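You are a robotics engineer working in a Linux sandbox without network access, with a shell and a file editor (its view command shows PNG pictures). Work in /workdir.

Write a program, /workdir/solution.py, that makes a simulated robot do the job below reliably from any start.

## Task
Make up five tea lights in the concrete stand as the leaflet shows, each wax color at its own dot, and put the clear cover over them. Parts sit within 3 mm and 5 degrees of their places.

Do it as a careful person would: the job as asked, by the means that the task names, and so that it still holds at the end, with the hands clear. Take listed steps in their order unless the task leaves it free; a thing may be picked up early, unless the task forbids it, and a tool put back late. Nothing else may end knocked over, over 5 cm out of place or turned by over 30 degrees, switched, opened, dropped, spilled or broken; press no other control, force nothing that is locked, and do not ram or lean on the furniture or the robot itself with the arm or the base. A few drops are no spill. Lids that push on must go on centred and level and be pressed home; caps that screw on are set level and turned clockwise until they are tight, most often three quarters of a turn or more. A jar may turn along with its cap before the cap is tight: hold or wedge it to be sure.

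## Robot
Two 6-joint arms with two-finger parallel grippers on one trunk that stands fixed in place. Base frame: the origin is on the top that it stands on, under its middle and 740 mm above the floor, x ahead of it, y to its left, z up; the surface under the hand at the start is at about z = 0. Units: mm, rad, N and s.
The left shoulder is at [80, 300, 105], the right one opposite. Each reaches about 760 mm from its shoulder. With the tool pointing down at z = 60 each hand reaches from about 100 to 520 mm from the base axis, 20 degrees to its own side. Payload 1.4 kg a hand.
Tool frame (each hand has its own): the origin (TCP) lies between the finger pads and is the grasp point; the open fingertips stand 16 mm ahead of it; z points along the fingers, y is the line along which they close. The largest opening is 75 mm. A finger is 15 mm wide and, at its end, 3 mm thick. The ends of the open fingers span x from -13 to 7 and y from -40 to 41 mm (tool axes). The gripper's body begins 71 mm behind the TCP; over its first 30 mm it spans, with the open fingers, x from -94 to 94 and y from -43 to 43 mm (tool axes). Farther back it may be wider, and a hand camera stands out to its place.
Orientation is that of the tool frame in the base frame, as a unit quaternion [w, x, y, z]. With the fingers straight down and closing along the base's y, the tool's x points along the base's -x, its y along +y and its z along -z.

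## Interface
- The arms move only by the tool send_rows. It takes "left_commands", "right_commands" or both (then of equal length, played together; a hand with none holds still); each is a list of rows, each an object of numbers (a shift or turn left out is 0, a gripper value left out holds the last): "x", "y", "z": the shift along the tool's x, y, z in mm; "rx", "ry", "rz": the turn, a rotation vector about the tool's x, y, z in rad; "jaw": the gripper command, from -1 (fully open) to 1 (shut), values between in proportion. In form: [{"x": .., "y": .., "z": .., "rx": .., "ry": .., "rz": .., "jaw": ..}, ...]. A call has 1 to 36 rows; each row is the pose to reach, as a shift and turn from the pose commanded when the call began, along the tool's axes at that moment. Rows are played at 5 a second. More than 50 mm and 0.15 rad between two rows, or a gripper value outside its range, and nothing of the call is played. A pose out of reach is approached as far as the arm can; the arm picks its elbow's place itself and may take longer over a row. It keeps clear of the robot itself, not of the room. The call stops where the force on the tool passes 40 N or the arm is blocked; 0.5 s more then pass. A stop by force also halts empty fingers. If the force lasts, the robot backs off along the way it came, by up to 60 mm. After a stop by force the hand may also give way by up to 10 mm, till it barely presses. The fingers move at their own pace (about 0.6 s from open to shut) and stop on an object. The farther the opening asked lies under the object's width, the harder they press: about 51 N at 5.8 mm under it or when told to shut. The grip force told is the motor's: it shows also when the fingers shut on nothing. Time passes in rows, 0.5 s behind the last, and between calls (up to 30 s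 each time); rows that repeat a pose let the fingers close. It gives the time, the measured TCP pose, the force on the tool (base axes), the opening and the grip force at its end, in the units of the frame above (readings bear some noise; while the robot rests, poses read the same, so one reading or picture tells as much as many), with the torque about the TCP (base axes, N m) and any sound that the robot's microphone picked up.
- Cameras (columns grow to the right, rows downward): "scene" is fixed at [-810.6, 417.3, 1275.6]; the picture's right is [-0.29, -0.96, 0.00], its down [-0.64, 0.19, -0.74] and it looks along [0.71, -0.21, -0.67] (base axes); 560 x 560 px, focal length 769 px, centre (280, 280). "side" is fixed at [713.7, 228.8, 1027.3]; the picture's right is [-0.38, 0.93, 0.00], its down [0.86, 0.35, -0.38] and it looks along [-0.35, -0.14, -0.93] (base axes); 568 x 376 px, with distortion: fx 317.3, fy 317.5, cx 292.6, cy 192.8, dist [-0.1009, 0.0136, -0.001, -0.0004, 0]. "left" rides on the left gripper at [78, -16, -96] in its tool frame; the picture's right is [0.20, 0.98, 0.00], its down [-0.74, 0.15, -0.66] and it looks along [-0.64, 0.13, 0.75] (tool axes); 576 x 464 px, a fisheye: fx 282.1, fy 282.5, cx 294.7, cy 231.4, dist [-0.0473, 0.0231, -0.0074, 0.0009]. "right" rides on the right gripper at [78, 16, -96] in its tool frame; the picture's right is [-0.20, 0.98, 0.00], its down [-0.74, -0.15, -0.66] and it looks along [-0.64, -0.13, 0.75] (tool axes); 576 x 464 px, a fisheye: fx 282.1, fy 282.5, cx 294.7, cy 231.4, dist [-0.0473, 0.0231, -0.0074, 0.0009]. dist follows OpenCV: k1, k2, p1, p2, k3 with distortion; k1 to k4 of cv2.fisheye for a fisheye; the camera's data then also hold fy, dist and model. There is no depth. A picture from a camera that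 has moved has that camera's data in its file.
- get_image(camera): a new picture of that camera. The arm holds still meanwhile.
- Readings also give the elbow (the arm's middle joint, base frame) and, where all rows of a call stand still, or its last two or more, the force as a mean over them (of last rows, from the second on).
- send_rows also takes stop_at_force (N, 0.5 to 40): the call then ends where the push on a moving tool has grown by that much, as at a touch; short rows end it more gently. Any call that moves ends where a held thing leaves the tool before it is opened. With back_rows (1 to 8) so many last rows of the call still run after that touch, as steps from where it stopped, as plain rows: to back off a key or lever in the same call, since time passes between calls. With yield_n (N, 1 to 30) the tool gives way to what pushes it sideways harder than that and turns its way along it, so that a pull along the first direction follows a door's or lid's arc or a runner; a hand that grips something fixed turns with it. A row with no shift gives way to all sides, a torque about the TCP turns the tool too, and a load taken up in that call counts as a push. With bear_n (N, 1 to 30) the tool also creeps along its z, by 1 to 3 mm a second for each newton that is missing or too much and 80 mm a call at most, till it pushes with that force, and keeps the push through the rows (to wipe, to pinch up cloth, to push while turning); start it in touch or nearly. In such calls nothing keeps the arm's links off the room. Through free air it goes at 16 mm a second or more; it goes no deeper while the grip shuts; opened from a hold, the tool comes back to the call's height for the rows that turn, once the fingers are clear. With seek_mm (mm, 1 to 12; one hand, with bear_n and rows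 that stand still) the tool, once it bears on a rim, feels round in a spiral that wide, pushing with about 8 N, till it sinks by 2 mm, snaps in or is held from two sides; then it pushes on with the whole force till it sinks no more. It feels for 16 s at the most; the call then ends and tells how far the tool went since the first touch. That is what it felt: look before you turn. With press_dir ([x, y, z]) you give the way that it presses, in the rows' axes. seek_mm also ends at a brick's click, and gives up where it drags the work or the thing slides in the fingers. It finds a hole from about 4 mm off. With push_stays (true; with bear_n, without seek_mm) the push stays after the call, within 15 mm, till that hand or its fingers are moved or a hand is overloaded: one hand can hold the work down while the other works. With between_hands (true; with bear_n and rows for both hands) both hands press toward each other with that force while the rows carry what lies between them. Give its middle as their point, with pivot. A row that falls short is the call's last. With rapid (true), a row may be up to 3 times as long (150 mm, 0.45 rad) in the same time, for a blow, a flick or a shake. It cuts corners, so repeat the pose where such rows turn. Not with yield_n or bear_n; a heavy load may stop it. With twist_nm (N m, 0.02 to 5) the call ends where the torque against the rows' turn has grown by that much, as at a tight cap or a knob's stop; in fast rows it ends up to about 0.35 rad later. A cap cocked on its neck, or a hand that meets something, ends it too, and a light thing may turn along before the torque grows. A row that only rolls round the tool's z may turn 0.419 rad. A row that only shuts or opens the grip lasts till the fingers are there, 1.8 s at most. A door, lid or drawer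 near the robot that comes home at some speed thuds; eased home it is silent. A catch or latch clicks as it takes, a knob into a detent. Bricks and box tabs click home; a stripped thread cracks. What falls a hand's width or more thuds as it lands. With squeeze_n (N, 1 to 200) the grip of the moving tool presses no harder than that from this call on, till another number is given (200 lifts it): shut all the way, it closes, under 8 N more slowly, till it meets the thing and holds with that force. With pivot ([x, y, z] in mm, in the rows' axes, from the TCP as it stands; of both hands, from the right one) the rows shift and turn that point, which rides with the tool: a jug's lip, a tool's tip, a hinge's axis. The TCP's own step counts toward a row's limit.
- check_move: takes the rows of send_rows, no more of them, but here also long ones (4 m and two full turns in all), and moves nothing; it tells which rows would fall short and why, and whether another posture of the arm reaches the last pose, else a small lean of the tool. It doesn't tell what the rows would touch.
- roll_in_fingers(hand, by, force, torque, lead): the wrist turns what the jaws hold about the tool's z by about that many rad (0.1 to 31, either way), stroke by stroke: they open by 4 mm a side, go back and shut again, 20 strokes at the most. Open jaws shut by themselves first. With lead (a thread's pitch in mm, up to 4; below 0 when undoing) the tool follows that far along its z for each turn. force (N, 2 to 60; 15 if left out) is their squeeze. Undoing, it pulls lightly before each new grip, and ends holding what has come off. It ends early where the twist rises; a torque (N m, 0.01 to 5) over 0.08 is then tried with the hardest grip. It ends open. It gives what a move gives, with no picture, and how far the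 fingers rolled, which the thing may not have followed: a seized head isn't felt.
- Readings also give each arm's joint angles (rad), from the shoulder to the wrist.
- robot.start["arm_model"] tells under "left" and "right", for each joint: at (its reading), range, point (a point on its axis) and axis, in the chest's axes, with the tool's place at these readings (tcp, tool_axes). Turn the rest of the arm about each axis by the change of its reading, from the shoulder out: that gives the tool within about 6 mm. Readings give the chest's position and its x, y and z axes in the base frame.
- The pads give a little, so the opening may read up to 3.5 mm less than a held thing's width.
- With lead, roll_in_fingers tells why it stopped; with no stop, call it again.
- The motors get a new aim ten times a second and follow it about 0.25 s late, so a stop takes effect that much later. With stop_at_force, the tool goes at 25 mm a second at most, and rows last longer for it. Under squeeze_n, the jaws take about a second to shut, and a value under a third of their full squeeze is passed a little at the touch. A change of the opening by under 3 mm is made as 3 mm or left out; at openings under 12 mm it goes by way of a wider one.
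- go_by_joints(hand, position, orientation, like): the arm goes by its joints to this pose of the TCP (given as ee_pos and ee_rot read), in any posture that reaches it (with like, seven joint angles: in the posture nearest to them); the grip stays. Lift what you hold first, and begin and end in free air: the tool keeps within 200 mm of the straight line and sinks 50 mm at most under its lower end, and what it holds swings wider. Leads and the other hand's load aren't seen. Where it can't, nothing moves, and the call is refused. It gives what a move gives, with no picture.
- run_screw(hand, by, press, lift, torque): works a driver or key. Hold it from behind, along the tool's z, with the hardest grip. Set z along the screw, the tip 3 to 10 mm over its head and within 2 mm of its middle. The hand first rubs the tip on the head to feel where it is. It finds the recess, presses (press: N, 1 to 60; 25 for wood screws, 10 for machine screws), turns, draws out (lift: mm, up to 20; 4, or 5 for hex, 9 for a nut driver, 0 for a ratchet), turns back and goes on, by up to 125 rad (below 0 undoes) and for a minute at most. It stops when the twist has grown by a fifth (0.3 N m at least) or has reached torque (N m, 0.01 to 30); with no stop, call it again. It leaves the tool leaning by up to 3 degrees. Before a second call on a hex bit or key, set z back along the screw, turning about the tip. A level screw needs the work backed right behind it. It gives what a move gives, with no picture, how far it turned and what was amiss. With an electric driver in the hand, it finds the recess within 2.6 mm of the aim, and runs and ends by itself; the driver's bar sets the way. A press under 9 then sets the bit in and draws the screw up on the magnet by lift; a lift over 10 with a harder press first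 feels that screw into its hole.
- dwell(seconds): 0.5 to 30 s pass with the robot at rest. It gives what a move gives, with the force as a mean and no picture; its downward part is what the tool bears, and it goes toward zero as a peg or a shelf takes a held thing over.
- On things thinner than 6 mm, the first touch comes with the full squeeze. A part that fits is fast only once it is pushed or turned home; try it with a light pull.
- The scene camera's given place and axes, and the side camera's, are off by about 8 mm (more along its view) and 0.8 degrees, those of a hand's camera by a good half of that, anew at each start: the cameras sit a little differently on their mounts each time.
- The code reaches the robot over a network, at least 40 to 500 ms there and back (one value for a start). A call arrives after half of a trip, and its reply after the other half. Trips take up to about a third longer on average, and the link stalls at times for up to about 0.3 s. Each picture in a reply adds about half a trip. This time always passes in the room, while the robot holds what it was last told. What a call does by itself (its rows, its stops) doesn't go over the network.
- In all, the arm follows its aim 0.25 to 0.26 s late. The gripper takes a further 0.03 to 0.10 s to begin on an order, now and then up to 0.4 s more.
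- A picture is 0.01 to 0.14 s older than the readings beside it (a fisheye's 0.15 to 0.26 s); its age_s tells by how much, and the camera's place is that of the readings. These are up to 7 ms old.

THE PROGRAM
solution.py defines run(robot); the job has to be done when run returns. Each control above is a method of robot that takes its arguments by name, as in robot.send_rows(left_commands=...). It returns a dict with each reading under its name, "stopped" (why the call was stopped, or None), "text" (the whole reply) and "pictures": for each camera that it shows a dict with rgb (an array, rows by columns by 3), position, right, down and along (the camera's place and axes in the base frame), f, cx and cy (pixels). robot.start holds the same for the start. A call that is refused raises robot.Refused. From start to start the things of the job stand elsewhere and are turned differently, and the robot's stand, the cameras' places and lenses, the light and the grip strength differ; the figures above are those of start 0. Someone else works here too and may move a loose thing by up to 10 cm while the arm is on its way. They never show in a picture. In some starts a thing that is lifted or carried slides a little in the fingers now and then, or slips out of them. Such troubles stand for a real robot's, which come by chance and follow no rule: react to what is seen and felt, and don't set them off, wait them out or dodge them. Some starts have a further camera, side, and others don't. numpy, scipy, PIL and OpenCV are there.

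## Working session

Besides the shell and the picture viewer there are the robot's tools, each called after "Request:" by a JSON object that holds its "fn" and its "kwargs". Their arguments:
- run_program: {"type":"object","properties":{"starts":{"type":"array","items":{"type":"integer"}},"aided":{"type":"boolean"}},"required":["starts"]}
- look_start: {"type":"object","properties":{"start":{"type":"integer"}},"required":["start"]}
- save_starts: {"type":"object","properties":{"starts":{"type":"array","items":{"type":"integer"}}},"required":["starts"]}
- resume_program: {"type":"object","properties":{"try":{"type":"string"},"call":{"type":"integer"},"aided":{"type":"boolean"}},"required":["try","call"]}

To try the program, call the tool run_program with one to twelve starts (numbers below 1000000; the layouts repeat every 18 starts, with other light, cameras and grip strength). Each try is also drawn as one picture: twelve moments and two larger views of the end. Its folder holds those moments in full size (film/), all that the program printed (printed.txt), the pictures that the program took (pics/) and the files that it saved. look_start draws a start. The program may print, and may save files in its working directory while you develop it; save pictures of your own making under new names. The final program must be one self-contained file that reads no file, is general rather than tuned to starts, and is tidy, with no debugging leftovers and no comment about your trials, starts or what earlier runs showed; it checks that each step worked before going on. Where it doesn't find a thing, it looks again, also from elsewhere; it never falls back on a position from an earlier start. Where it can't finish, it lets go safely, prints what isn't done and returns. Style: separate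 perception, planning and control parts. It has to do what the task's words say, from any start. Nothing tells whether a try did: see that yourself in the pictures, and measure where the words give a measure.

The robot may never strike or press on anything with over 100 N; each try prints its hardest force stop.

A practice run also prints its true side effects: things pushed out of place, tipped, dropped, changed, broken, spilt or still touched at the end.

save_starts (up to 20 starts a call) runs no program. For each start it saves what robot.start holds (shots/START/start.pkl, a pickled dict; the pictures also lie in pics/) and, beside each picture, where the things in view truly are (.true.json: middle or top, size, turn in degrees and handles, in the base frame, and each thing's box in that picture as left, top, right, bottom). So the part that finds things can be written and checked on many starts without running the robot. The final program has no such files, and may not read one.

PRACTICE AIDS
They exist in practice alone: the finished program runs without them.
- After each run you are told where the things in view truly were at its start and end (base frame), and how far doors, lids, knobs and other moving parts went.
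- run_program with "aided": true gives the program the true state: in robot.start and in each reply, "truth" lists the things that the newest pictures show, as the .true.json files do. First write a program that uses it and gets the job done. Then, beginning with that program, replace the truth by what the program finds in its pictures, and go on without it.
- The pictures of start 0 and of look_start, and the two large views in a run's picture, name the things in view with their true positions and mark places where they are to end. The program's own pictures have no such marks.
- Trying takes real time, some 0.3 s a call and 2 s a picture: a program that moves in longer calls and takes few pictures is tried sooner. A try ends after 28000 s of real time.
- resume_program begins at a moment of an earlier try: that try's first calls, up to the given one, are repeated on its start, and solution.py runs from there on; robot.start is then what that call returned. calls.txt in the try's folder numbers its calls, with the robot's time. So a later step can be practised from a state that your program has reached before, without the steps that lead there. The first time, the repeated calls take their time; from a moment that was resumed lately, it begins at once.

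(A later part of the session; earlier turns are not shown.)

```bash
cd /workdir && python3 lg.py 32_152 455 563 | grep -v PIC | grep "put_cover\|grasp\|release" | cut -c1-140 | awk 'NR<=14 || NR>26'; python3 lg.py 32_150 108 146 | grep -v PIC | grep -v survey | cut -c1-140
```

```text
465 r pick_cover/grasp/close_on/grip 6 [0. 0. 0.] tcp [ 282.  -118.2   37.3] p0 op 57.8 g 14.1 F [1.0, 0.9, 0.7] 
468 r put_cover/go 15 [-48.9  91.5  -3.1] tcp [340.2 -31.3  91.8] p0 op 57.8 g 13.7 F [0.3, -1.2, 0.2] 
470 r put_cover/glide 13 [0.1 0.9 4.3] tcp [340.1 -31.1  84. ] p0 op 57.8 g 13.9 F [-1.5, -0.8, -1.2] 
472 r put_cover/glide 13 [ 2.6 -4.3 21.5] tcp [336.5 -35.8  63. ] p4 op 57.8 g 14.7 F [0.8, 0.5, -0.7] 
474 r put_cover 13 [-0.5 -1.5 13.1] tcp [336.1 -34.7  52.6] p4 op 57.8 g 13.5 F [-1.3, -1.4, -1.3] 
475 r put_cover 13 [-7.1  5.9  0.5] tcp [340.3 -32.3  52.1] p3 op 57.8 g 13.6 F [-1.4, -1.2, -0.9] 
477 r put_cover 13 [0.9 1.5 5.3] tcp [339.8 -29.9  50. ] p0 op 57.8 g 14.0 F [-1.3, -1.6, 1.1] 
483 r put_cover/go 7 [ 0.5 -0.9  0.9] tcp [339.4 -30.7  88. ] p1 op 57.8 g 13.2 F [-2.1, -1.9, -2.2] 
485 r put_cover/glide 13 [0.5 0.3 3.8] tcp [338.2 -30.4  84.2] p0 op 57.8 g 13.8 F [3.2, 2.3, 0.3] 
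487 r put_cover/glide 13 [ 1.5 -4.  21.5] tcp [336.8 -35.   64.6] p4 op 57.8 g 13.8 F [-0.6, -0.7, -1.5] 
489 r put_cover/glide 13 [-0.6 -0.9  1.3] tcp [336.1 -35.9  64.3] p4 op 57.8 g 14.0 F [-0.3, -0.2, -0.8] 
491 r put_cover 13 [ 2.5 -1.1 13.3] tcp [335.8 -35.6  54.6] p4 op 57.8 g 13.8 F [-2.8, -2.0, -0.6] 
492 r put_cover 13 [-10.9   5.9   0.2] tcp [341.3 -32.6  52.3] p3 op 57.8 g 14.2 F [5.5, 5.9, 1.1] 
494 r put_cover 13 [-0.2  1.   5.2] tcp [340.3 -30.4  49.7] p1 op 57.8 g 13.9 F [-1.9, -1.8, -0.8] 
546 r put_cover/glide 13 [-0.8 -0.5 -0.7] tcp [337.2 -38.   63.3] p4 op 57.8 g 14.1 F [1.1, 1.3, -0.4] 
548 r put_cover/glide 13 [ 0.7  0.5 -0.5] tcp [336.4 -37.   63.7] p4 op 57.8 g 14.4 F [2.4, 1.2, 0.3] 
550 r put_cover 13 [ 0.1 -0.7 12.9] tcp [336.6 -35.5  52.9] p5 op 57.8 g 14.6 F [-0.2, -1.0, -1.0] 
551 r put_cover 13 [-7.3  5.9  0.7] tcp [339.2 -32.8  50.1] p4 op 57.8 g 14.8 F [-0.6, 0.0, -0.5] 
553 r put_cover 13 [0.3 0.8 6. ] tcp [338.7 -30.1  47.2] p1 op 57.8 g 14.0 F [0.1, 1.4, -0.1] 
555 r leave/release/grip 2 [0. 0. 0.] tcp [340.5 -28.   46.8] p1 op 71.7 g 0.0 F [1.4, 0.6, 0.8] 
108 l leave/withdraw 6 [  1.8  -1.7 -26.6] tcp [436.9 -34.9  70.5] p6 op 13.0 g 0.1 F [-2.8, 1.5, -1.1] 
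110 l pick/approach/go 25 [-114.3  -71.7  -39.2] tcp [539.6  46.5  95.2] p22 op 17.2 g 0.0 F [3.1, -1.3, 0.5] 
111 l pick/approach/go 29 [-103.5   69.1   51.5] tcp [617.2 149.2  58.5] p32 op 17.2 g 0.0 F [0.1, -0.9, -0.3] 
113 l pick/approach/glide 13 [ 7.3  0.5 21.6] tcp [624.2 149.   41.3] p33 op 17.2 g 0.0 F [-0.8, -0.1, -0.4] 
116 l pick/approach/glide 13 [ 5.6 -0.3 15. ] tcp [629.7 148.5  25.2] p33 op 17.2 g 0.1 F [-4.0, 0.5, 0.2] 
119 l pick/grasp/close_on/grip 6 [0. 0. 0.] tcp [629.4 148.5  24.8] p33 op 0.0 g 30.8 F [2.9, -0.6, 0.2] 
120 l pick/grasp/close_on/grip 2 [0. 0. 0.] tcp [629.3 148.6  24.7] p33 op 16.9 g 0.0 F [-0.6, -0.5, 0.1] 
121 l recover/grip 2 [0. 0. 0.] tcp [629.4 148.5  24.7] p33 op 16.9 g 0.2 F [0.0, -0.2, -0.4] 
122 l recover/withdraw 7 [-13.9   1.1 -38.5] tcp [617.3 151.7  57.4] p33 op 16.9 g 0.1 F [-5.4, 2.5, -1.7] 
123 r recover/grip 2 [0. 0. 0.] tcp [ 260.  -289.8  169.6] p7 op 74.9 g 0.1 F [0.2, -0.6, -0.7] 
132 l pick/approach/go 22 [ 25.1 -61.1  30. ] tcp [577.4 127.6 114.8] p22 op 16.6 g 0.0 F [2.9, -0.4, 1.7] 
133 l pick/approach/go 22 [50.9 -6.8 64.1] tcp [576.3  66.1  64.1] p25 op 16.6 g 0.0 F [-2.3, 0.0, -1.1] 
135 l pick/approach/glide 13 [-4.3 -0.2 21.5] tcp [577.5  61.   41.8] p25 op 16.6 g 0.0 F [-14.0, 2.2, -2.6] 
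138 l pick/approach/glide 13 [-3.6  1.5 12.2] tcp [577.9  57.3  32.4] p25 op 16.6 g 0.1 F [0.9, 0.0, 0.2] 
140 l pick/approach/glide 13 [-0.1  2.9  0.1] tcp [573.6  57.8  28.3] p25 op 16.6 g 0.2 F [-1.4, 0.0, 0.1] 
143 l pick/grasp/close_on/grip 6 [0. 0. 0.] tcp [575.6  55.1  36.8] p26 op 0.0 g 58.0 F [2.9, -1.1, 2.4] 
144 l pick/grasp/close_on/grip 2 [0. 0. 0.] tcp [573.7  55.6  33.7] p26 op 17.2 g 0.1 F [-4.9, 0.5, -0.3] 
145 l recover/grip 2 [0. 0. 0.] tcp [573.7  55.6  33.7] p26 op 17.2 g 0.0 F [-5.6, 0.5, -0.8] 
146 l recover/withdraw 7 [ 11.2  -1.8 -35.6] tcp [572.3  60.9  67.6] p26 op 17.2 g 0.2 F [-4.8, 0.6, -0.3] 
```

```bash
cd /workdir && wc -l src/*.py && cat src/s6_transfers.py
```

```text
   322 src/s1_geometry.py
   169 src/s2_pictures.py
   215 src/s3_edges.py
   170 src/s3_find.py
   188 src/s4_estimate.py
   378 src/s5_scene.py
    41 src/s5_sight.py
   193 src/s6_planning.py
   218 src/s6_transfers.py
   147 src/s7_control.py
   326 src/s8_hand.py
   142 src/s9_job.py
  2509 total
from s6_planning import *  # dev
# ======================================================================================
# Planning, part 2: how to take hold of a part and where to put it
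# ======================================================================================

# A cup is pinched by its wall, as it would buckle if it were squeezed across.
WALL = 19.3
OPEN_FOR = {"cup": 17.0, "wick": 20.0, "wax": 50.0, "cover": FULL_OPENING}
RELEASE_TO = {"cup": 13.0, "wick": 13.0, "wax": 43.0, "cover": 72.0}
BITE = {"cup": 9.0, "wick": 7.0, "wax": 7.0, "cover": 20.0}  # how far below a part's top the fingertips go
DEEP_BITE = {"cup": 11.0, "wick": 11.0, "wax": 12.0}  # the same, where it goes down on the table again
RELEASE_HEIGHT = {"cup": 12.5, "wick": 12.8, "wax": 22.0, "cover": LEDGE}  # of a part's foot, in the stand
AIM_HEIGHT = {"cup": 23.0, "wick": 24.0, "wax": 47.0, "cover": 26.0}  # where it is lined up
CARRY_HEIGHT = {"cup": 42.0, "wick": 48.0, "wax": 54.0, "cover": 52.0}  # where it comes in over the stand
TIPPING_DIP = 9.0  # how far the hand sinks as it tips a cup that is too far for an upright hold
YAWS = np.radians(np.arange(0.0, 360.0, 12.0))
PITCHES = np.radians(np.r_[-30.0, -25.0, -20.0, np.arange(-15.0, 50.0, 3.0)])
NO_WAY = 1000.0


@dataclass
class Transfer:
    """One hand takes a part at `hold`, the TCP's pose from the part's foot."""
    hand: str
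    hold: Pose
    cost: float
    spot: np.ndarray = None  # a place on the table, if the part can't go straight into the stand


def holds(kind, hand, bite, yaws=YAWS, along=0.0):
    """TCP poses relative to a part's foot, for each pitch and yaw."""
    pitch, yaw = grid(PITCHES, yaws).reshape(-1, 2).T
    axes = tool_axes(yaw, pitch)
    middle = np.stack([-2.0 + 4.0 * np.clip(pitch / 0.5, -1.0, 1.0), 0.0 * pitch, FINGERTIP - 0.4 + 0.0 * pitch], -1)
    if kind == "cup":
        middle[:, 1] = -WALL if hand == "left" else WALL
        along = -2.0 * (1.0 - pitch[:, None] / 0.37)
    return Pose((HEIGHT[kind] - bite) * UP + along * heading(yaw) - (axes @ middle[..., None])[..., 0], axes)


def far_holds(toward):
    """TCP poses that reach farthest: one finger over a cup's near rim, the other outside under it."""
    pitch, yaw, roll = grid(np.radians(np.arange(30.0, 67.0, 2.0)), toward + np.linspace(-0.3, 0.3, 7), [-1.0, 1.0]).reshape(-1, 3).T
    axes = tool_axes(yaw, pitch) @ turn(2, roll * np.pi / 2)
    lower_tip = np.stack([-1.5 + 0.0 * roll, -np.sign(axes[:, 2, 1]) * OPEN_FOR["cup"] / 2, FINGERTIP + 0.0 * roll], -1)
    return Pose(7.0 * UP - (WALL + 2.5) * heading(yaw) - (axes @ lower_tip[..., None])[..., 0], axes)


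def tipping_pull(hold):
    """The level pull on a cup's rim that tips it till its wall lies between the pads of a far hold."""
    slope = np.arcsin(np.abs(hold.R[..., 2, 1:2]))
    return -HEIGHT["cup"] * np.sin(slope - 0.35) * unit(hold.R[..., 2] * [1.0, 1.0, 0.0])


def turned(hold, yaws):
    return Pose(turn(2, yaws) @ hold.p, turn(2, yaws) @ hold.R)


def retreat(poses):
    """The way that open fingers come and go: halfway between along them and straight up."""
    return unit(UP - poses.R[..., 2])


def backed_off(poses, distance):
    return poses.shifted(distance * retreat(poses))


def load_spheres(kind, pose):
    """Spheres that cover a part with its foot at `pose` in the tool frame."""
    if kind == "cover":
        centres, radius = grid(np.linspace(-112.0, 112.0, 12), [-15.0, 15.0], [15.0, 28.0]).reshape(-1, 3), 17.0
    elif kind == "wick":
        centres, radius = np.vstack([circle(3.0 * UP, 4.0, BRIGHT, 4).points, 12.0 * UP]), 4.0
    else:
        centres, radius = circle(HEIGHT[kind] / 2 * UP, RADIUS[kind] - 10.0, BRIGHT, 6).points, 12.0
    return pose(centres), np.full(len(centres), radius)


def pose_costs(space, stages, least_gap=1.5):
    """How awkward a move through the stages is, for each entry of the batches."""
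    gaps = np.min([space.gaps(poses) for poses in stages], 0)
    q = np.array([space.angles(poses) for poses in stages])
    margins = np.min([space.margins(poses) for poses in stages], 0)
    strain = np.maximum(0.1 - margins, 0.0) * 8.0 + np.maximum(0.7 - q[..., 2], 0.0).max(0) * 3.0
    return np.where(gaps > least_gap, 0.3 * np.maximum(7.0 - gaps, 0.0) + strain + 0.1 * np.abs(q[0, :, 5]), NO_WAY)


def table_costs(scene, hand, thing, place, hold):
    """Costs of having the open fingers round a part that stands at a place on the table."""
    space = Space(scene, hand, OPEN_FOR[thing.kind], without=[thing], ahead=True)
    return pose_costs(space, [backed_off(hold.shifted(place), distance) for distance in (0.0, 15.0, 32.0)])


def repeat_costs(hand, thing, hold):
    """Costs of holds that are like those that have failed."""
    unlike = [((hold.R - failed.R) ** 2).sum((1, 2)) for name, failed in thing.tried if name == hand]
    return sum(1.0 + 4.0 * np.exp(-2.0 * difference) for difference in unlike)


def eye_height(scene, hand, poses):
    return (poses.p + poses.R @ scene.estimate.seat(hand).p)[:, 2]


def take_costs(scene, hand, thing, place, hold):
    """Costs of taking a part from a place on the table. A low camera sees it badly."""
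    failures = repeat_costs(hand, thing, hold) if norm(place - thing.place) < 1.0 else 0.0
    return table_costs(scene, hand, thing, place, hold) + 0.4 * np.maximum(52.0 - eye_height(scene, hand, hold), 0.0) + failures


def far_costs(scene, hand, cup, hold):
    """Costs of taking a cup by far holds. The hand ends nearer, and so low that things stand taller beside it."""
    space = Space(scene, hand, OPEN_FOR["cup"], without=[cup], ahead=True)
    space.cylinders[:, 2] += TIPPING_DIP
    crowding = np.minimum(pose_costs(space, [hold.shifted(cup.place + tipping_pull(hold))]), 4.0)
    return take_costs(scene, hand, cup, cup.place, hold) + crowding + 6.0 * (1.0 + hold.R[:, 2, 2])


def blindness(scene, hand, poses):
    """How little of the stand the hand's camera sees past its fingers and their load, at each TCP pose."""
    marks = scene.one("stand").pose(grid(np.linspace(-120.0, 120.0, 11), [-24.0, 24.0], [HEIGHT["stand"]]).reshape(-1, 3))
    local = scene.estimate.seat(hand).local((marks - poses.p[:, None]) @ poses.R)
    view = scene.busy_view[hand]
    shown = (view.colours(view.camera.pixels(local), view.clear) > 0) * np.minimum(130.0 / norm(local), 1.0) ** 2
    return np.maximum(1.0 - shown.sum(1) / 8.0, 0.0)


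def pocket_costs(scene, hand, kind, pocket, hold):
    space = Space(scene, hand, RELEASE_TO[kind], without=scene.stacks[pocket], ahead=True)
    heights = (RELEASE_HEIGHT[kind], AIM_HEIGHT[kind], max(AIM_HEIGHT[kind], 36.0))
    stages = [hold.shifted(scene.pocket(pocket) + height * UP) for height in heights]
    return pose_costs(space, stages) + 3.0 * blindness(scene, hand, stages[1])


def cover_costs(scene, hand, hold):
    space = Space(scene, hand, FULL_OPENING, without=scene.of_kind("cover"), ahead=True)
    return pose_costs(space, [hold.shifted(scene.one("stand").place + height * UP) for height in (LEDGE, CARRY_HEIGHT["cover"] - 4.0)])


def join(hand, hold, take, put, pitch_cost, spot=None):
    """The cheapest transfer, given the costs of taking and of putting by pitch and yaw."""
    take, put = take.reshape(len(PITCHES), -1), put.reshape(len(PITCHES), -1)
    costs = take.min(1) + put.min(1) + pitch_cost * np.abs(PITCHES + 0.05)
    best = costs.argmin()
    return Transfer(hand, hold[best * take.shape[1] + take[best].argmin()], costs[best], spot)


def cheapest(transfers):
    return min(transfers, key=lambda transfer: transfer.cost)


def free_spots(scene, thing, hands):
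    """Free places on the table in easy reach of the hands, well apart, the best first."""
    spots = np.reshape([place for place in scene.bare_places() if norm(place - thing.place) > 40.0], (-1, 3))
    room = np.array([scene.room(spot, thing) for spot in spots])
    stretch = np.max([np.abs(norm(spots - ARM_BASE[hand]) - 350.0) for hand in hands], 0)
    costs = np.maximum(65.0 - room, 0.0) * 4.0 + np.maximum(stretch - 50.0, 0.0) * 1.5 + 0.1 * norm(spots - thing.place)
    chosen = []
    for index in np.argsort(costs):
        if room[index] > RADIUS[thing.kind] + 15.0 and all(norm(spots[index] - spot) > 40.0 for spot in chosen):
            chosen.append(spots[index])
    return chosen


def plan_transfer(scene, thing, pocket):
    """The best way to bring a round part to a pocket: straight, or first to a spot on the table."""
    kind = thing.kind
    hold, deep = ({hand: holds(kind, hand, bite[kind]) for hand in HANDS} for bite in (BITE, DEEP_BITE))
    puts = {hand: pocket_costs(scene, hand, kind, pocket, hold[hand]) for hand in HANDS}

    def straight(hand, place):
        return join(hand, hold[hand], take_costs(scene, hand, thing, place, hold[hand]), puts[hand], 8.0)

    best = cheapest([straight(hand, thing.place) for hand in HANDS])
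    putter = min(HANDS, key=lambda hand: join(hand, hold[hand], 0.0 * puts[hand], puts[hand], 8.0).cost)
    for hand in HANDS if best.cost > 5.0 else ():
        take = take_costs(scene, hand, thing, thing.place, deep[hand])
        far = far_holds(bearing(hand, thing.place)[0])
        stretch = far_costs(scene, hand, thing, far) if kind == "cup" else [NO_WAY]
        for spot in free_spots(scene, thing, {hand, putter})[:4] if min(*take, *stretch) < NO_WAY else []:
            first = cheapest([join(hand, deep[hand], take, table_costs(scene, hand, thing, spot, deep[hand]), 1.0, spot),
                              Transfer(hand, far[np.argmin(stretch)], np.min(stretch) + 2.0, spot)])
            first.cost += 2.5 + straight(putter, spot).cost
            best = cheapest([best, first])
    return best if best.cost < NO_WAY else None


def plan_cover(scene, cover):
    """The best way to bring the cover over the stand, held as near its middle as can be."""
    ends, transfers = np.array([0.0, np.pi]), []
    for hand, along in itertools.product(HANDS, (0.0, -12.0, 12.0, -25.0, 25.0, -45.0, 45.0)):
        space = Space(scene, hand, FULL_OPENING, without=[cover], ahead=True)
        hold, fitted = (holds("cover", hand, BITE["cover"], thing.pose.yaw + ends, along) for thing in (cover, scene.one("stand")))
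        take = pose_costs(space, [hold.shifted(cover.place + rise * UP) for rise in (0.0, 8.0)])
        take += repeat_costs(hand, cover, hold) + 0.06 * abs(along) + 0.3 * np.maximum(100.0 - eye_height(scene, hand, hold), 0.0)
        transfers.append(join(hand, hold, take, cover_costs(scene, hand, fitted), 3.0))
    best = cheapest(transfers)
    return best if best.cost < NO_WAY else None


def plan_put(scene, hand, hold, pocket):
    """The best yaw for the carried part in its pocket, or for the cover on the stand; None if there is none."""
    if pocket == ON_TOP:
        yaws = scene.one("stand").pose.yaw + np.array([0.0, np.pi])
        costs = cover_costs(scene, hand, turned(hold, yaws))
    else:
        yaws, costs = YAWS, pocket_costs(scene, hand, scene.carried.kind, pocket, turned(hold, YAWS))
    return yaws[costs.argmin()] if costs.min() < NO_WAY else None


def plan_set_down(scene, hand, hold, spot=None):
    """A pose on the table for the carried part: at a spot, else at another free one or where it came from."""
    thing = scene.carried
    spots = [] if thing.kind == "cover" else [spot] * (spot is not None) + free_spots(scene, thing, [hand])[:12]
    for place in spots:
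        costs = table_costs(scene, hand, thing, place, turned(hold, YAWS))
        if costs.min() < NO_WAY and scene.room(place) > RADIUS[thing.kind] + 10.0:
            return on_table(*place[:2], YAWS[costs.argmin()])
    return thing.pose
```

```bash
cd /workdir && cat src/s8_hand.py
```

```text
from s7_control import *  # dev
# ======================================================================================
# Control, part 2: one hand's skills, each checked by its camera
# ======================================================================================

TRAVEL_HEIGHT = 50.0  # nothing on the table stands this tall
SQUEEZE = {"cup": 8.0, "wick": 8.0, "wax": 8.0, "cover": 14.0}
HELD_OPENING = {"cup": (1.5, 8.0), "wick": (0.6, 3.5), "wax": (33.0, 37.5), "cover": (54.0, 60.0)}
OFF_CENTRE = {"cup": 2.8, "wick": 5.0, "wax": 2.8}  # the most in a pocket; a wick is still drawn home by its wax

PART_VIEWS = [(0.0, 0.0, 0.0), (-12.0, -15.0, 8.0), (-12.0, 15.0, 8.0)]  # shifts of the hand: ahead, to its left, up
COVER_VIEWS = [(-175.0, 65.0, 170.0), (-175.0, -65.0, 170.0), (-155.0, 80.0, 150.0), (-155.0, -80.0, 150.0)]  # the camera's places


class Hand:
    """Takes an arm to places, and picks and puts parts with it."""

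    def __init__(self, robot, name, scene):
        self.robot, self.name, self.scene = robot, name, scene
        self.arm = Arm(robot, name, scene.estimate)
        self.load = None
        self.parked = False

    @property
    def held(self):
        """The pose of the load's foot in the tool frame."""
        return self.scene.estimate.seat(self.name) @ self.load.seen

    @property
    def foot(self):
        """The pose of the load's foot."""
        return self.arm.tool @ self.held

    def holds(self, kind):
        """Whether the fingers are as far apart as a part of a kind keeps them."""
        least, most = HELD_OPENING[kind]
        return least < self.arm.opening < most

    def carrying(self, pose):
        """The tool pose that has the load's foot at a pose."""
        return pose @ self.held.inverse()

    def space(self, opening=None):
        load = load_spheres(self.load.kind, self.held) if self.load else None
        return Space(self.scene, self.name, self.arm.opening if opening is None else opening, load)

    # ---- moving

    def go(self, pose, opening=None):
        space = self.space(opening)
        way = route(space, self.arm.tool, leant(space, pose))
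        if way is None:
            raise Setback(f"the {self.name} arm has no clear way")
        self.parked = False
        self.arm.travel(way, opening)

    def park(self):
        if not self.parked:
            self.go(rest_pose(self.scene.leaflet, self.name))
            self.parked = True

    def withdraw(self):
        """Draws the fingers back and up, or their load straight up, above all things. Close to its base the arm edges outward."""
        space, start = self.space(), self.arm.tool
        height = TRAVEL_HEIGHT + 3.0 - (self.foot.p if self.load else start([0.0, 0.0, FINGERTIP]))[2]
        angle, out = bearing(self.name, start.p)
        way = (UP if self.load else retreat(start)) + np.clip((125.0 - out) / 50.0, 0.0, 0.3) * heading(angle)
        if height > 4.0:
            rises = np.linspace(0.0, height, int(height / 13.0) + 2)[1:]
            self.arm.travel([leant(space, start.shifted(rise * way)) for rise in rises])

    # ---- looking

    def shoot(self):
        """Takes a picture, and another after a rest if the arm has moved since it was last read."""
        for _ in range(3):
            picture = self.robot.get_image(camera=self.name)["pictures"][self.name]
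            if norm((self.arm.reading @ self.scene.estimate.mounts[self.name]).p - picture["position"]) < 2.6:
                break
            print("swinging")  # dev
            self.arm.grip(None, rows=4)
        return self.scene.shot(self.name, picture, self.arm.opening)

    def look(self):
        """Takes a picture into the map. Returns the things that it shows at their places."""
        if self.load and not self.holds(self.load.kind):
            raise Setback(f"the {self.load.kind} isn't in the fingers")
        shot = self.shoot()
        if self.load:
            self.load.follow(shot.view, self.scene.estimate.seat(self.name))
            self.load.hide(shot.view)
        return {thing for thing, verdict in self.scene.observe(shot).items() if verdict == FOUND}

    def sight(self, thing, trust=False):
        """Looks for a thing at its place; the stand may also show by the parts in it. With `trust`, a poor view will do."""
        marks = {thing, *(part for part in self.scene.seated if not part.faint)} if thing.kind == "stand" else {thing}
        hold = self.load and self.load.seen
        if not (marks & self.look() or marks & self.look() or trust):
            thing.misses = GONE
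        if thing.misses >= GONE:
            raise Setback(f"the {thing.kind} isn't seen where it was")
        if self.load and self.load.seen is not hold:
            raise Setback(f"the {self.load.kind} has slid in the fingers")

    def line_up(self, thing, goal, within, sideways=True):
        """Corrects the hand till its camera shows it at goal(), a pose that goes by the thing."""
        for attempt in range(5):
            if not self.arm.glide(leant(self.space(), goal()), sideways or attempt > 0):
                raise Setback(f"the {self.name} hand met something on its way down")
            self.sight(thing, trust=thing.kind != "stand")
            if norm((self.arm.tool.p - goal().p) * [1.0, 1.0, 0.6]) < within * (1.0 + 0.2 * attempt):
                return

    # ---- picking

    def approach(self, thing, hold):
        """Brings the open fingers round a part on the table, or in the stand."""
        mark = thing.stand or thing
        tips = hold([0.0, 0.0, FINGERTIP])[2] - abs(hold.R[2, 1]) * OPEN_FOR[thing.kind] / 2

        def above(distance):
            return backed_off(hold.shifted(thing.place), distance)

        self.go(above(TRAVEL_HEIGHT - tips), OPEN_FOR[thing.kind])
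        self.sight(mark, trust=len(thing.tried) > 2)
        self.line_up(mark, lambda: above(HEIGHT[thing.kind] + 5.0 - tips), 2.0)
        self.line_up(mark, lambda: above(0.0), 1.2, sideways=False)

    def close_on(self, kind):
        """Shuts the fingers on a part. Returns whether they hold it; if not, they open again."""
        self.arm.grip(0.0, SQUEEZE[kind], rows=6)
        if not self.holds(kind):
            self.arm.grip(OPEN_FOR[kind])
        return self.holds(kind)

    def grasp(self, thing):
        if not self.close_on(thing.kind):
            thing.misses = GONE
            raise Setback(f"the fingers didn't close on the {thing.kind}")

    def take_up(self, thing, pose):
        self.scene.take(thing)
        self.load = Load(thing.kind, self.scene.estimate.camera(self.name).pose.inverse() @ pose)
        self.withdraw()
        self.look()

    def pick(self, thing, hold):
        """Takes a round part from the table and lifts it."""
        if abs(hold.R[2, 1]) > 0.1:
            return self.pick_far(thing, hold)
        self.approach(thing, hold)
        self.grasp(thing)
        self.scene.estimate.loosen(thing, 2.0)
        self.sight(thing, trust=True)
        self.take_up(thing, on_table(*thing.place[:2]))

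    def pick_far(self, cup, hold):
        """Tips a cup toward the robot with one finger on its rim, till its wall lies between the pads, and lifts it."""
        self.approach(cup, hold)
        start, pull = hold.shifted(cup.place), tipping_pull(hold)
        self.scene.estimate.loosen(cup, 6.0)
        self.arm.travel([start.shifted(share * pull - TIPPING_DIP * UP) for share in (0.0, 1.0)], pace=0.04)
        self.grasp(cup)
        foot = [-2.0, np.sign(hold.R[2, 1]) * WALL, FINGERTIP - 7.0 + HEIGHT["cup"]]
        self.take_up(cup, self.arm.tool @ Pose(foot, tool_axes(0.0)))
        self.load.seen = self.load.fit(self.shoot().view, self.scene.estimate.seat(self.name), 6.0, 4.0).pose

    def measure_cover(self, cover, yaw):
        """Looks at the cover from beyond its corners, where its edges show, facing along it at a yaw."""
        self.scene.estimate.loosen(cover, 2.0)
        sightings, axes = 0, tool_axes(yaw)
        for eye in COVER_VIEWS:
            with suppress(Setback):
                self.go(Pose(cover.place + turn(2, yaw) @ eye - axes @ self.scene.estimate.seat(self.name).p, axes), FULL_OPENING)
                self.arm.glide(self.arm.tool)
                sightings += cover in self.look()
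            if sightings == 2 or cover.misses >= GONE:
                break
        if not sightings or cover.misses >= GONE:
            cover.misses = GONE
            raise Setback("the cover isn't seen where it was")

    def centre_over(self, cover, above):
        """Brings the open fingers to a pose, given in the cover's frame, over the very middle of its top."""
        self.go(cover.pose @ Pose(6.0 * UP) @ above)
        for _ in range(3):
            self.arm.glide(leant(self.space(), cover.pose @ above))
            expected = cover.place
            if self.scene.track_top(self.shoot(), cover) and norm(cover.place - expected) < 2.5:
                return
        if len(cover.tried) <= 2:
            cover.misses = GONE
            raise Setback("the cover isn't seen where it was")

    def pick_cover(self, cover, hold):
        """Takes the cover by its long walls and lifts it."""
        relative = on_table(0.0, 0.0, -cover.pose.yaw) @ hold
        self.measure_cover(cover, facing(hold))
        self.centre_over(cover, Pose(24.0 * UP) @ relative)
        if not self.arm.glide(cover.pose @ relative):
            raise Setback(f"the {self.name} hand met something on its way down")
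        self.grasp(cover)
        tool = self.arm.tool
        middle = cover.place + tool.R[:, 1] * ((at_height(tool.p, 0.0) - cover.place) @ tool.R[:, 1])
        self.take_up(cover, on_table(*middle[:2], cover.pose.yaw + wrap(facing(tool) - cover.pose.yaw, np.pi)))

    # ---- putting

    def release(self, opening):
        self.arm.grip(opening)
        self.load = None

    def put_down(self, pose):
        """Stands the load on the table."""
        thing = self.scene.carried
        self.go(self.carrying(pose.shifted(TRAVEL_HEIGHT * UP)))
        self.look()
        if self.scene.room(pose.p) < RADIUS.get(thing.kind, OUTLINE[1]):
            raise Setback(f"the spot for the {thing.kind} is taken")
        self.arm.glide(self.carrying(pose.shifted(8.0 * UP)))
        self.arm.glide(self.carrying(pose.shifted(0.5 * UP)), sideways=False)
        self.release(OPEN_FOR[thing.kind])
        self.scene.put(pose)
        self.withdraw()
        self.look()

    def lowest(self):
        """How low the load's foot is taken in the stand. Fingers round a wax blank don't fit into its cup."""
        kind, tips = self.load.kind, self.arm.tool(FINGER)[:, 2].min() - self.foot.p[2]
        return max(RELEASE_HEIGHT[kind], FLOOR + HEIGHT["cup"] + 2.0 - tips if kind == "wax" else 0.0)

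    def put_in(self, pocket, yaw):
        """Lowers a round load into a pocket of the stand."""
        scene, kind, stand = self.scene, self.load.kind, self.scene.one("stand")

        def over(height):
            return self.carrying(Pose(scene.pocket(pocket) + height * UP, turn(2, yaw)))

        self.go(over(CARRY_HEIGHT[kind]))
        self.sight(stand)
        self.line_up(stand, lambda: over(AIM_HEIGHT[kind]), 0.8)
        self.line_up(stand, lambda: over(self.lowest()), 0.7 if kind == "wick" else 2.0, sideways=False)

    def put_cover(self, yaw):
        """Hooks one corner of the cover over the stand's block, draws it snug and lets the cover down level."""
        stand, spare = self.scene.one("stand"), 1.0 + 2.0 * self.load.attempts

        def over(height, along=0.0, across=0.0, tilt=0.0):
            frame = on_table(*stand.place[:2], yaw + wrap(stand.pose.yaw - yaw, np.pi))
            return self.carrying(frame @ Pose((along, across, height), turn(0, -tilt)))

        self.go(over(CARRY_HEIGHT["cover"]))
        self.sight(stand)
        self.line_up(stand, lambda: over(CARRY_HEIGHT["cover"] - 4.0), 1.5)
        self.line_up(stand, lambda: over(AIM_HEIGHT["cover"], 2.5, 2.5, 0.07), 1.0)
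        self.arm.push(over(13.0, spare, 3.0, 0.07), sideways=False)
        self.arm.push(over(12.5, -spare - 1.5, -3.0, 0.07))
        self.look()
        self.arm.push(over(LEDGE - 1.5, -spare, -2.0))
        self.look()
        if self.foot.p[2] > LEDGE + 3.0:
            raise Setback("the cover doesn't go right down")

    def dropped_into(self, pocket):
        """Whether the load has left the fingers right over a pocket."""
        self.arm.grip(None)
        over = self.scene.one("stand") and norm((self.foot.p - self.scene.middle(pocket))[:2]) < 12.0
        return over and not self.holds(self.load.kind)

    def sees_seated(self, part, pocket):
        """Whether the camera shows a round part seated in its pocket, from above it or from either side behind."""
        start = self.arm.tool
        for shift in PART_VIEWS:
            if any(shift):
                with suppress(Setback):
                    self.go(start.shifted(turn(2, facing(start)) @ shift), FULL_OPENING)
                    self.arm.glide(self.arm.tool)
            seen = part in self.look() and self.scene.one("stand")
            if seen and norm((part.place - self.scene.middle(pocket))[:2]) < OFF_CENTRE[part.kind]:
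                return True
        return False

    def feels_seated(self, cover):
        """Whether the fingertips meet the cover's top at the height that it has when it is right down."""
        axes, tip, top = self.arm.tool.R, np.array([-1.0, 0.0, FINGERTIP]), LEDGE + HEIGHT["cover"]

        def tips_at(height):
            return leant(self.space(), Pose(at_height(cover.place, height) - axes @ tip, axes))

        self.go(tips_at(top + 20.0))
        self.arm.grip(30.0)
        self.arm.glide(tips_at(top + 14.0))
        self.look()
        self.arm.push(tips_at(top - 5.0), sideways=False)
        felt = self.arm.tool(tip)[2]
        self.arm.travel([tips_at(top + 20.0)])
        print(f"felt {felt:.1f}")  # dev
        return abs(felt - top) < 3.0

    def leave(self, pocket, may_retake):
        """Lets go of the load in its place. Returns whether it sits well; if not, it may be taken out again."""
        load, thing = self.load, self.scene.carried
        hold = self.arm.tool.shifted((self.lowest() + 1.0 - SEAT_HEIGHT[load.kind]) * UP - self.foot.p)
        self.release(RELEASE_TO[load.kind])
        part = self.scene.seat(pocket)
        self.withdraw()
        if self.feels_seated(part) if pocket == ON_TOP else self.sees_seated(part, pocket):
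            return True
        print(f"The {part.kind} doesn't seem to sit well in its place.")
        if may_retake:
            self.approach(part, hold)
            if self.close_on(part.kind) or part.misses >= GONE:
                self.load = load
                self.scene.unseat(pocket, thing)
            self.withdraw()
        return False

    def recover(self):
        """After a setback: lets go of what hasn't been lifted, gives up a load that is lost, and gets clear."""
        self.arm.grip(None)
        if self.load and not self.holds(self.load.kind):
            self.scene.lose(self.foot)
            self.load = None
        elif not self.load and self.arm.gripping:
            self.arm.grip(min(self.arm.opening + 12.0, FULL_OPENING))
        self.withdraw()
```

```bash
cd /workdir && cat src/s9_job.py
```

```text
from s8_hand import *  # dev
# ======================================================================================
# The job
# ======================================================================================

PATIENCE = 12  # setbacks that each stage of the job may have
RETAKES = 2  # how often a part that sits badly is taken out of the stand again


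class Job:
    def __init__(self, robot):
        start = robot.start
        estimate = Estimate({hand: read_pose(start, hand) for hand in HANDS},
                            {hand: Camera(start["pictures"][hand]) for hand in HANDS})
        self.scene = Scene(start, estimate)
        self.hands = {hand: Hand(robot, hand, self.scene) for hand in HANDS}
        self.tries = Counter()
        self.unsure = set()  # kinds and pockets of the parts that were left in the stand but not seen to sit well

    def hand(self, name):
        """A hand to work with, with the other one out of its way."""
        self.hands[other(name)].park()
        return self.hands[name]

    def survey(self, interest, count):
        """Looks over the cells of interest with the cameras of the hands."""
        shots = []
        for name, poses in viewpoints(self.scene, HANDS, interest * self.scene.table, count).items():
            for pose in poses:
                hand = self.hands[name]
                try:
                    self.hand(name).go(pose, None if hand.load else FULL_OPENING)
                except Setback:
                    continue
                shots.append(hand.shoot())
                if hand.load:
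                    hand.load.hide(shots[-1].view)
        self.scene.survey(shots)

    def find(self, kinds):
        """Searches for what the map lacks of some kinds: where it was missed, then all over the table."""
        scene = self.scene
        for near, count in ((140.0, 4), (200.0, 6), (None, 22), (None, 12), (None, 12)):
            lacking = [kind for kind in kinds if scene.lacking(kind) > 0]
            missed = [thing for thing in scene.things if thing.kind in lacking and thing.misses >= GONE]
            if lacking and near is None:
                self.survey(0.4**scene.looks, count)
            elif missed:
                self.survey(np.any([norm(CELLS - thing.place) < near for thing in missed], 0) * 1.0, count)

    def fetch(self, kind):
        """Picks up the next part of a kind. Returns the hand, and the spot where it has to change its hold."""
        scene = self.scene
        self.find(["stand", kind])
        stand = scene.one("stand")
        choices = [(thing, pocket) for thing in scene.of_kind(kind) if stand for pocket in scene.pockets_for(thing)]
        if not choices:
            raise Setback(f"the next {kind} or its place isn't found")
        thing, pocket = min(choices, key=lambda choice: (self.tries[choice[0]] // 2, norm(choice[0].place - stand.place)))
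        self.tries[thing] += 1
        transfer = plan_cover(scene, thing) if kind == "cover" else plan_transfer(scene, thing, pocket)
        if transfer is None:
            self.survey((norm(CELLS - thing.place) < 80.0) * 1.0, 2)
            raise Setback(f"a {kind} is out of reach")
        hand = self.hand(transfer.hand)
        thing.tried.append((transfer.hand, transfer.hold))
        (hand.pick_cover if kind == "cover" else hand.pick)(thing, transfer.hold)
        return hand, transfer.spot

    def deliver(self, hand):
        """Puts a hand's load in its place. It stays in the hand if it can't get there or doesn't sit well."""
        scene, kind = self.scene, hand.load.kind
        hand.load.attempts += 1
        self.find(["stand"])
        for pocket in scene.pockets_for(scene.carried) if scene.one("stand") else []:
            yaw = plan_put(scene, hand.name, hand.held.inverse(), pocket)
            if yaw is not None:
                self.hand(hand.name)
                try:
                    hand.put_cover(yaw) if pocket == ON_TOP else hand.put_in(pocket, yaw)
                except Setback:
                    if not hand.dropped_into(pocket):
                        raise
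                    print(f"The {kind} has slipped out over its place.")
                self.tries[kind, pocket] += 1
                self.unsure.add((kind, pocket))
                if hand.leave(pocket, self.tries[kind, pocket] <= RETAKES) or hand.load:
                    self.unsure.remove((kind, pocket))
                return

    def set_down(self, hand, spot=None):
        self.hand(hand.name).put_down(plan_set_down(self.scene, hand.name, hand.held.inverse(), spot))

    def advance(self, kind):
        """Moves one part of a kind on: into its place, or to where it can be taken better."""
        hand, spot = next((hand for hand in self.hands.values() if hand.load), None), None
        if hand is None:
            hand, spot = self.fetch(kind)
        if spot is None and hand.load.attempts < 3:
            self.deliver(hand)
        if hand.load:
            self.set_down(hand, spot)

    def persist(self, step, done, patience):
        """Repeats a step till something is done, recovering from setbacks. Returns whether it got done."""
        setbacks, upset = 0, False
        for _ in range(4 * patience):
            try:
                for hand in self.hands.values() if upset else ():
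                    hand.recover()
                upset = False
                if done() or setbacks > patience:
                    break
                step()
            except Setback as setback:
                print(f"Setback: {setback}.")
                setbacks, upset = setbacks + 1, True
        return done()

    def clear_hands(self):
        for hand in sorted(self.hands.values(), key=lambda hand: (not hand.load, hand.parked)):
            if hand.load:
                self.set_down(hand)
            hand.park()

    def run(self):
        scene = self.scene
        self.find(list(HEIGHT))
        for kind in (*LAYERS, "cover"):
            if not self.persist(lambda: self.advance(kind), lambda: not scene.pockets_without(kind), PATIENCE):
                break
        if not self.persist(self.clear_hands, lambda: all(hand.parked and not hand.load for hand in self.hands.values()), 3):
            print("Not done: the hands aren't back at rest.")
        for kind in (*LAYERS, "cover"):
            if scene.pockets_without(kind):
                print(f"Not done: {len(scene.pockets_without(kind))} x {kind} isn't in place.")
        for kind, pocket in self.unsure:
            print(f"Not confirmed: the {kind} at place {pocket} of the stand.")


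def run(robot):
    Job(robot).run()
```

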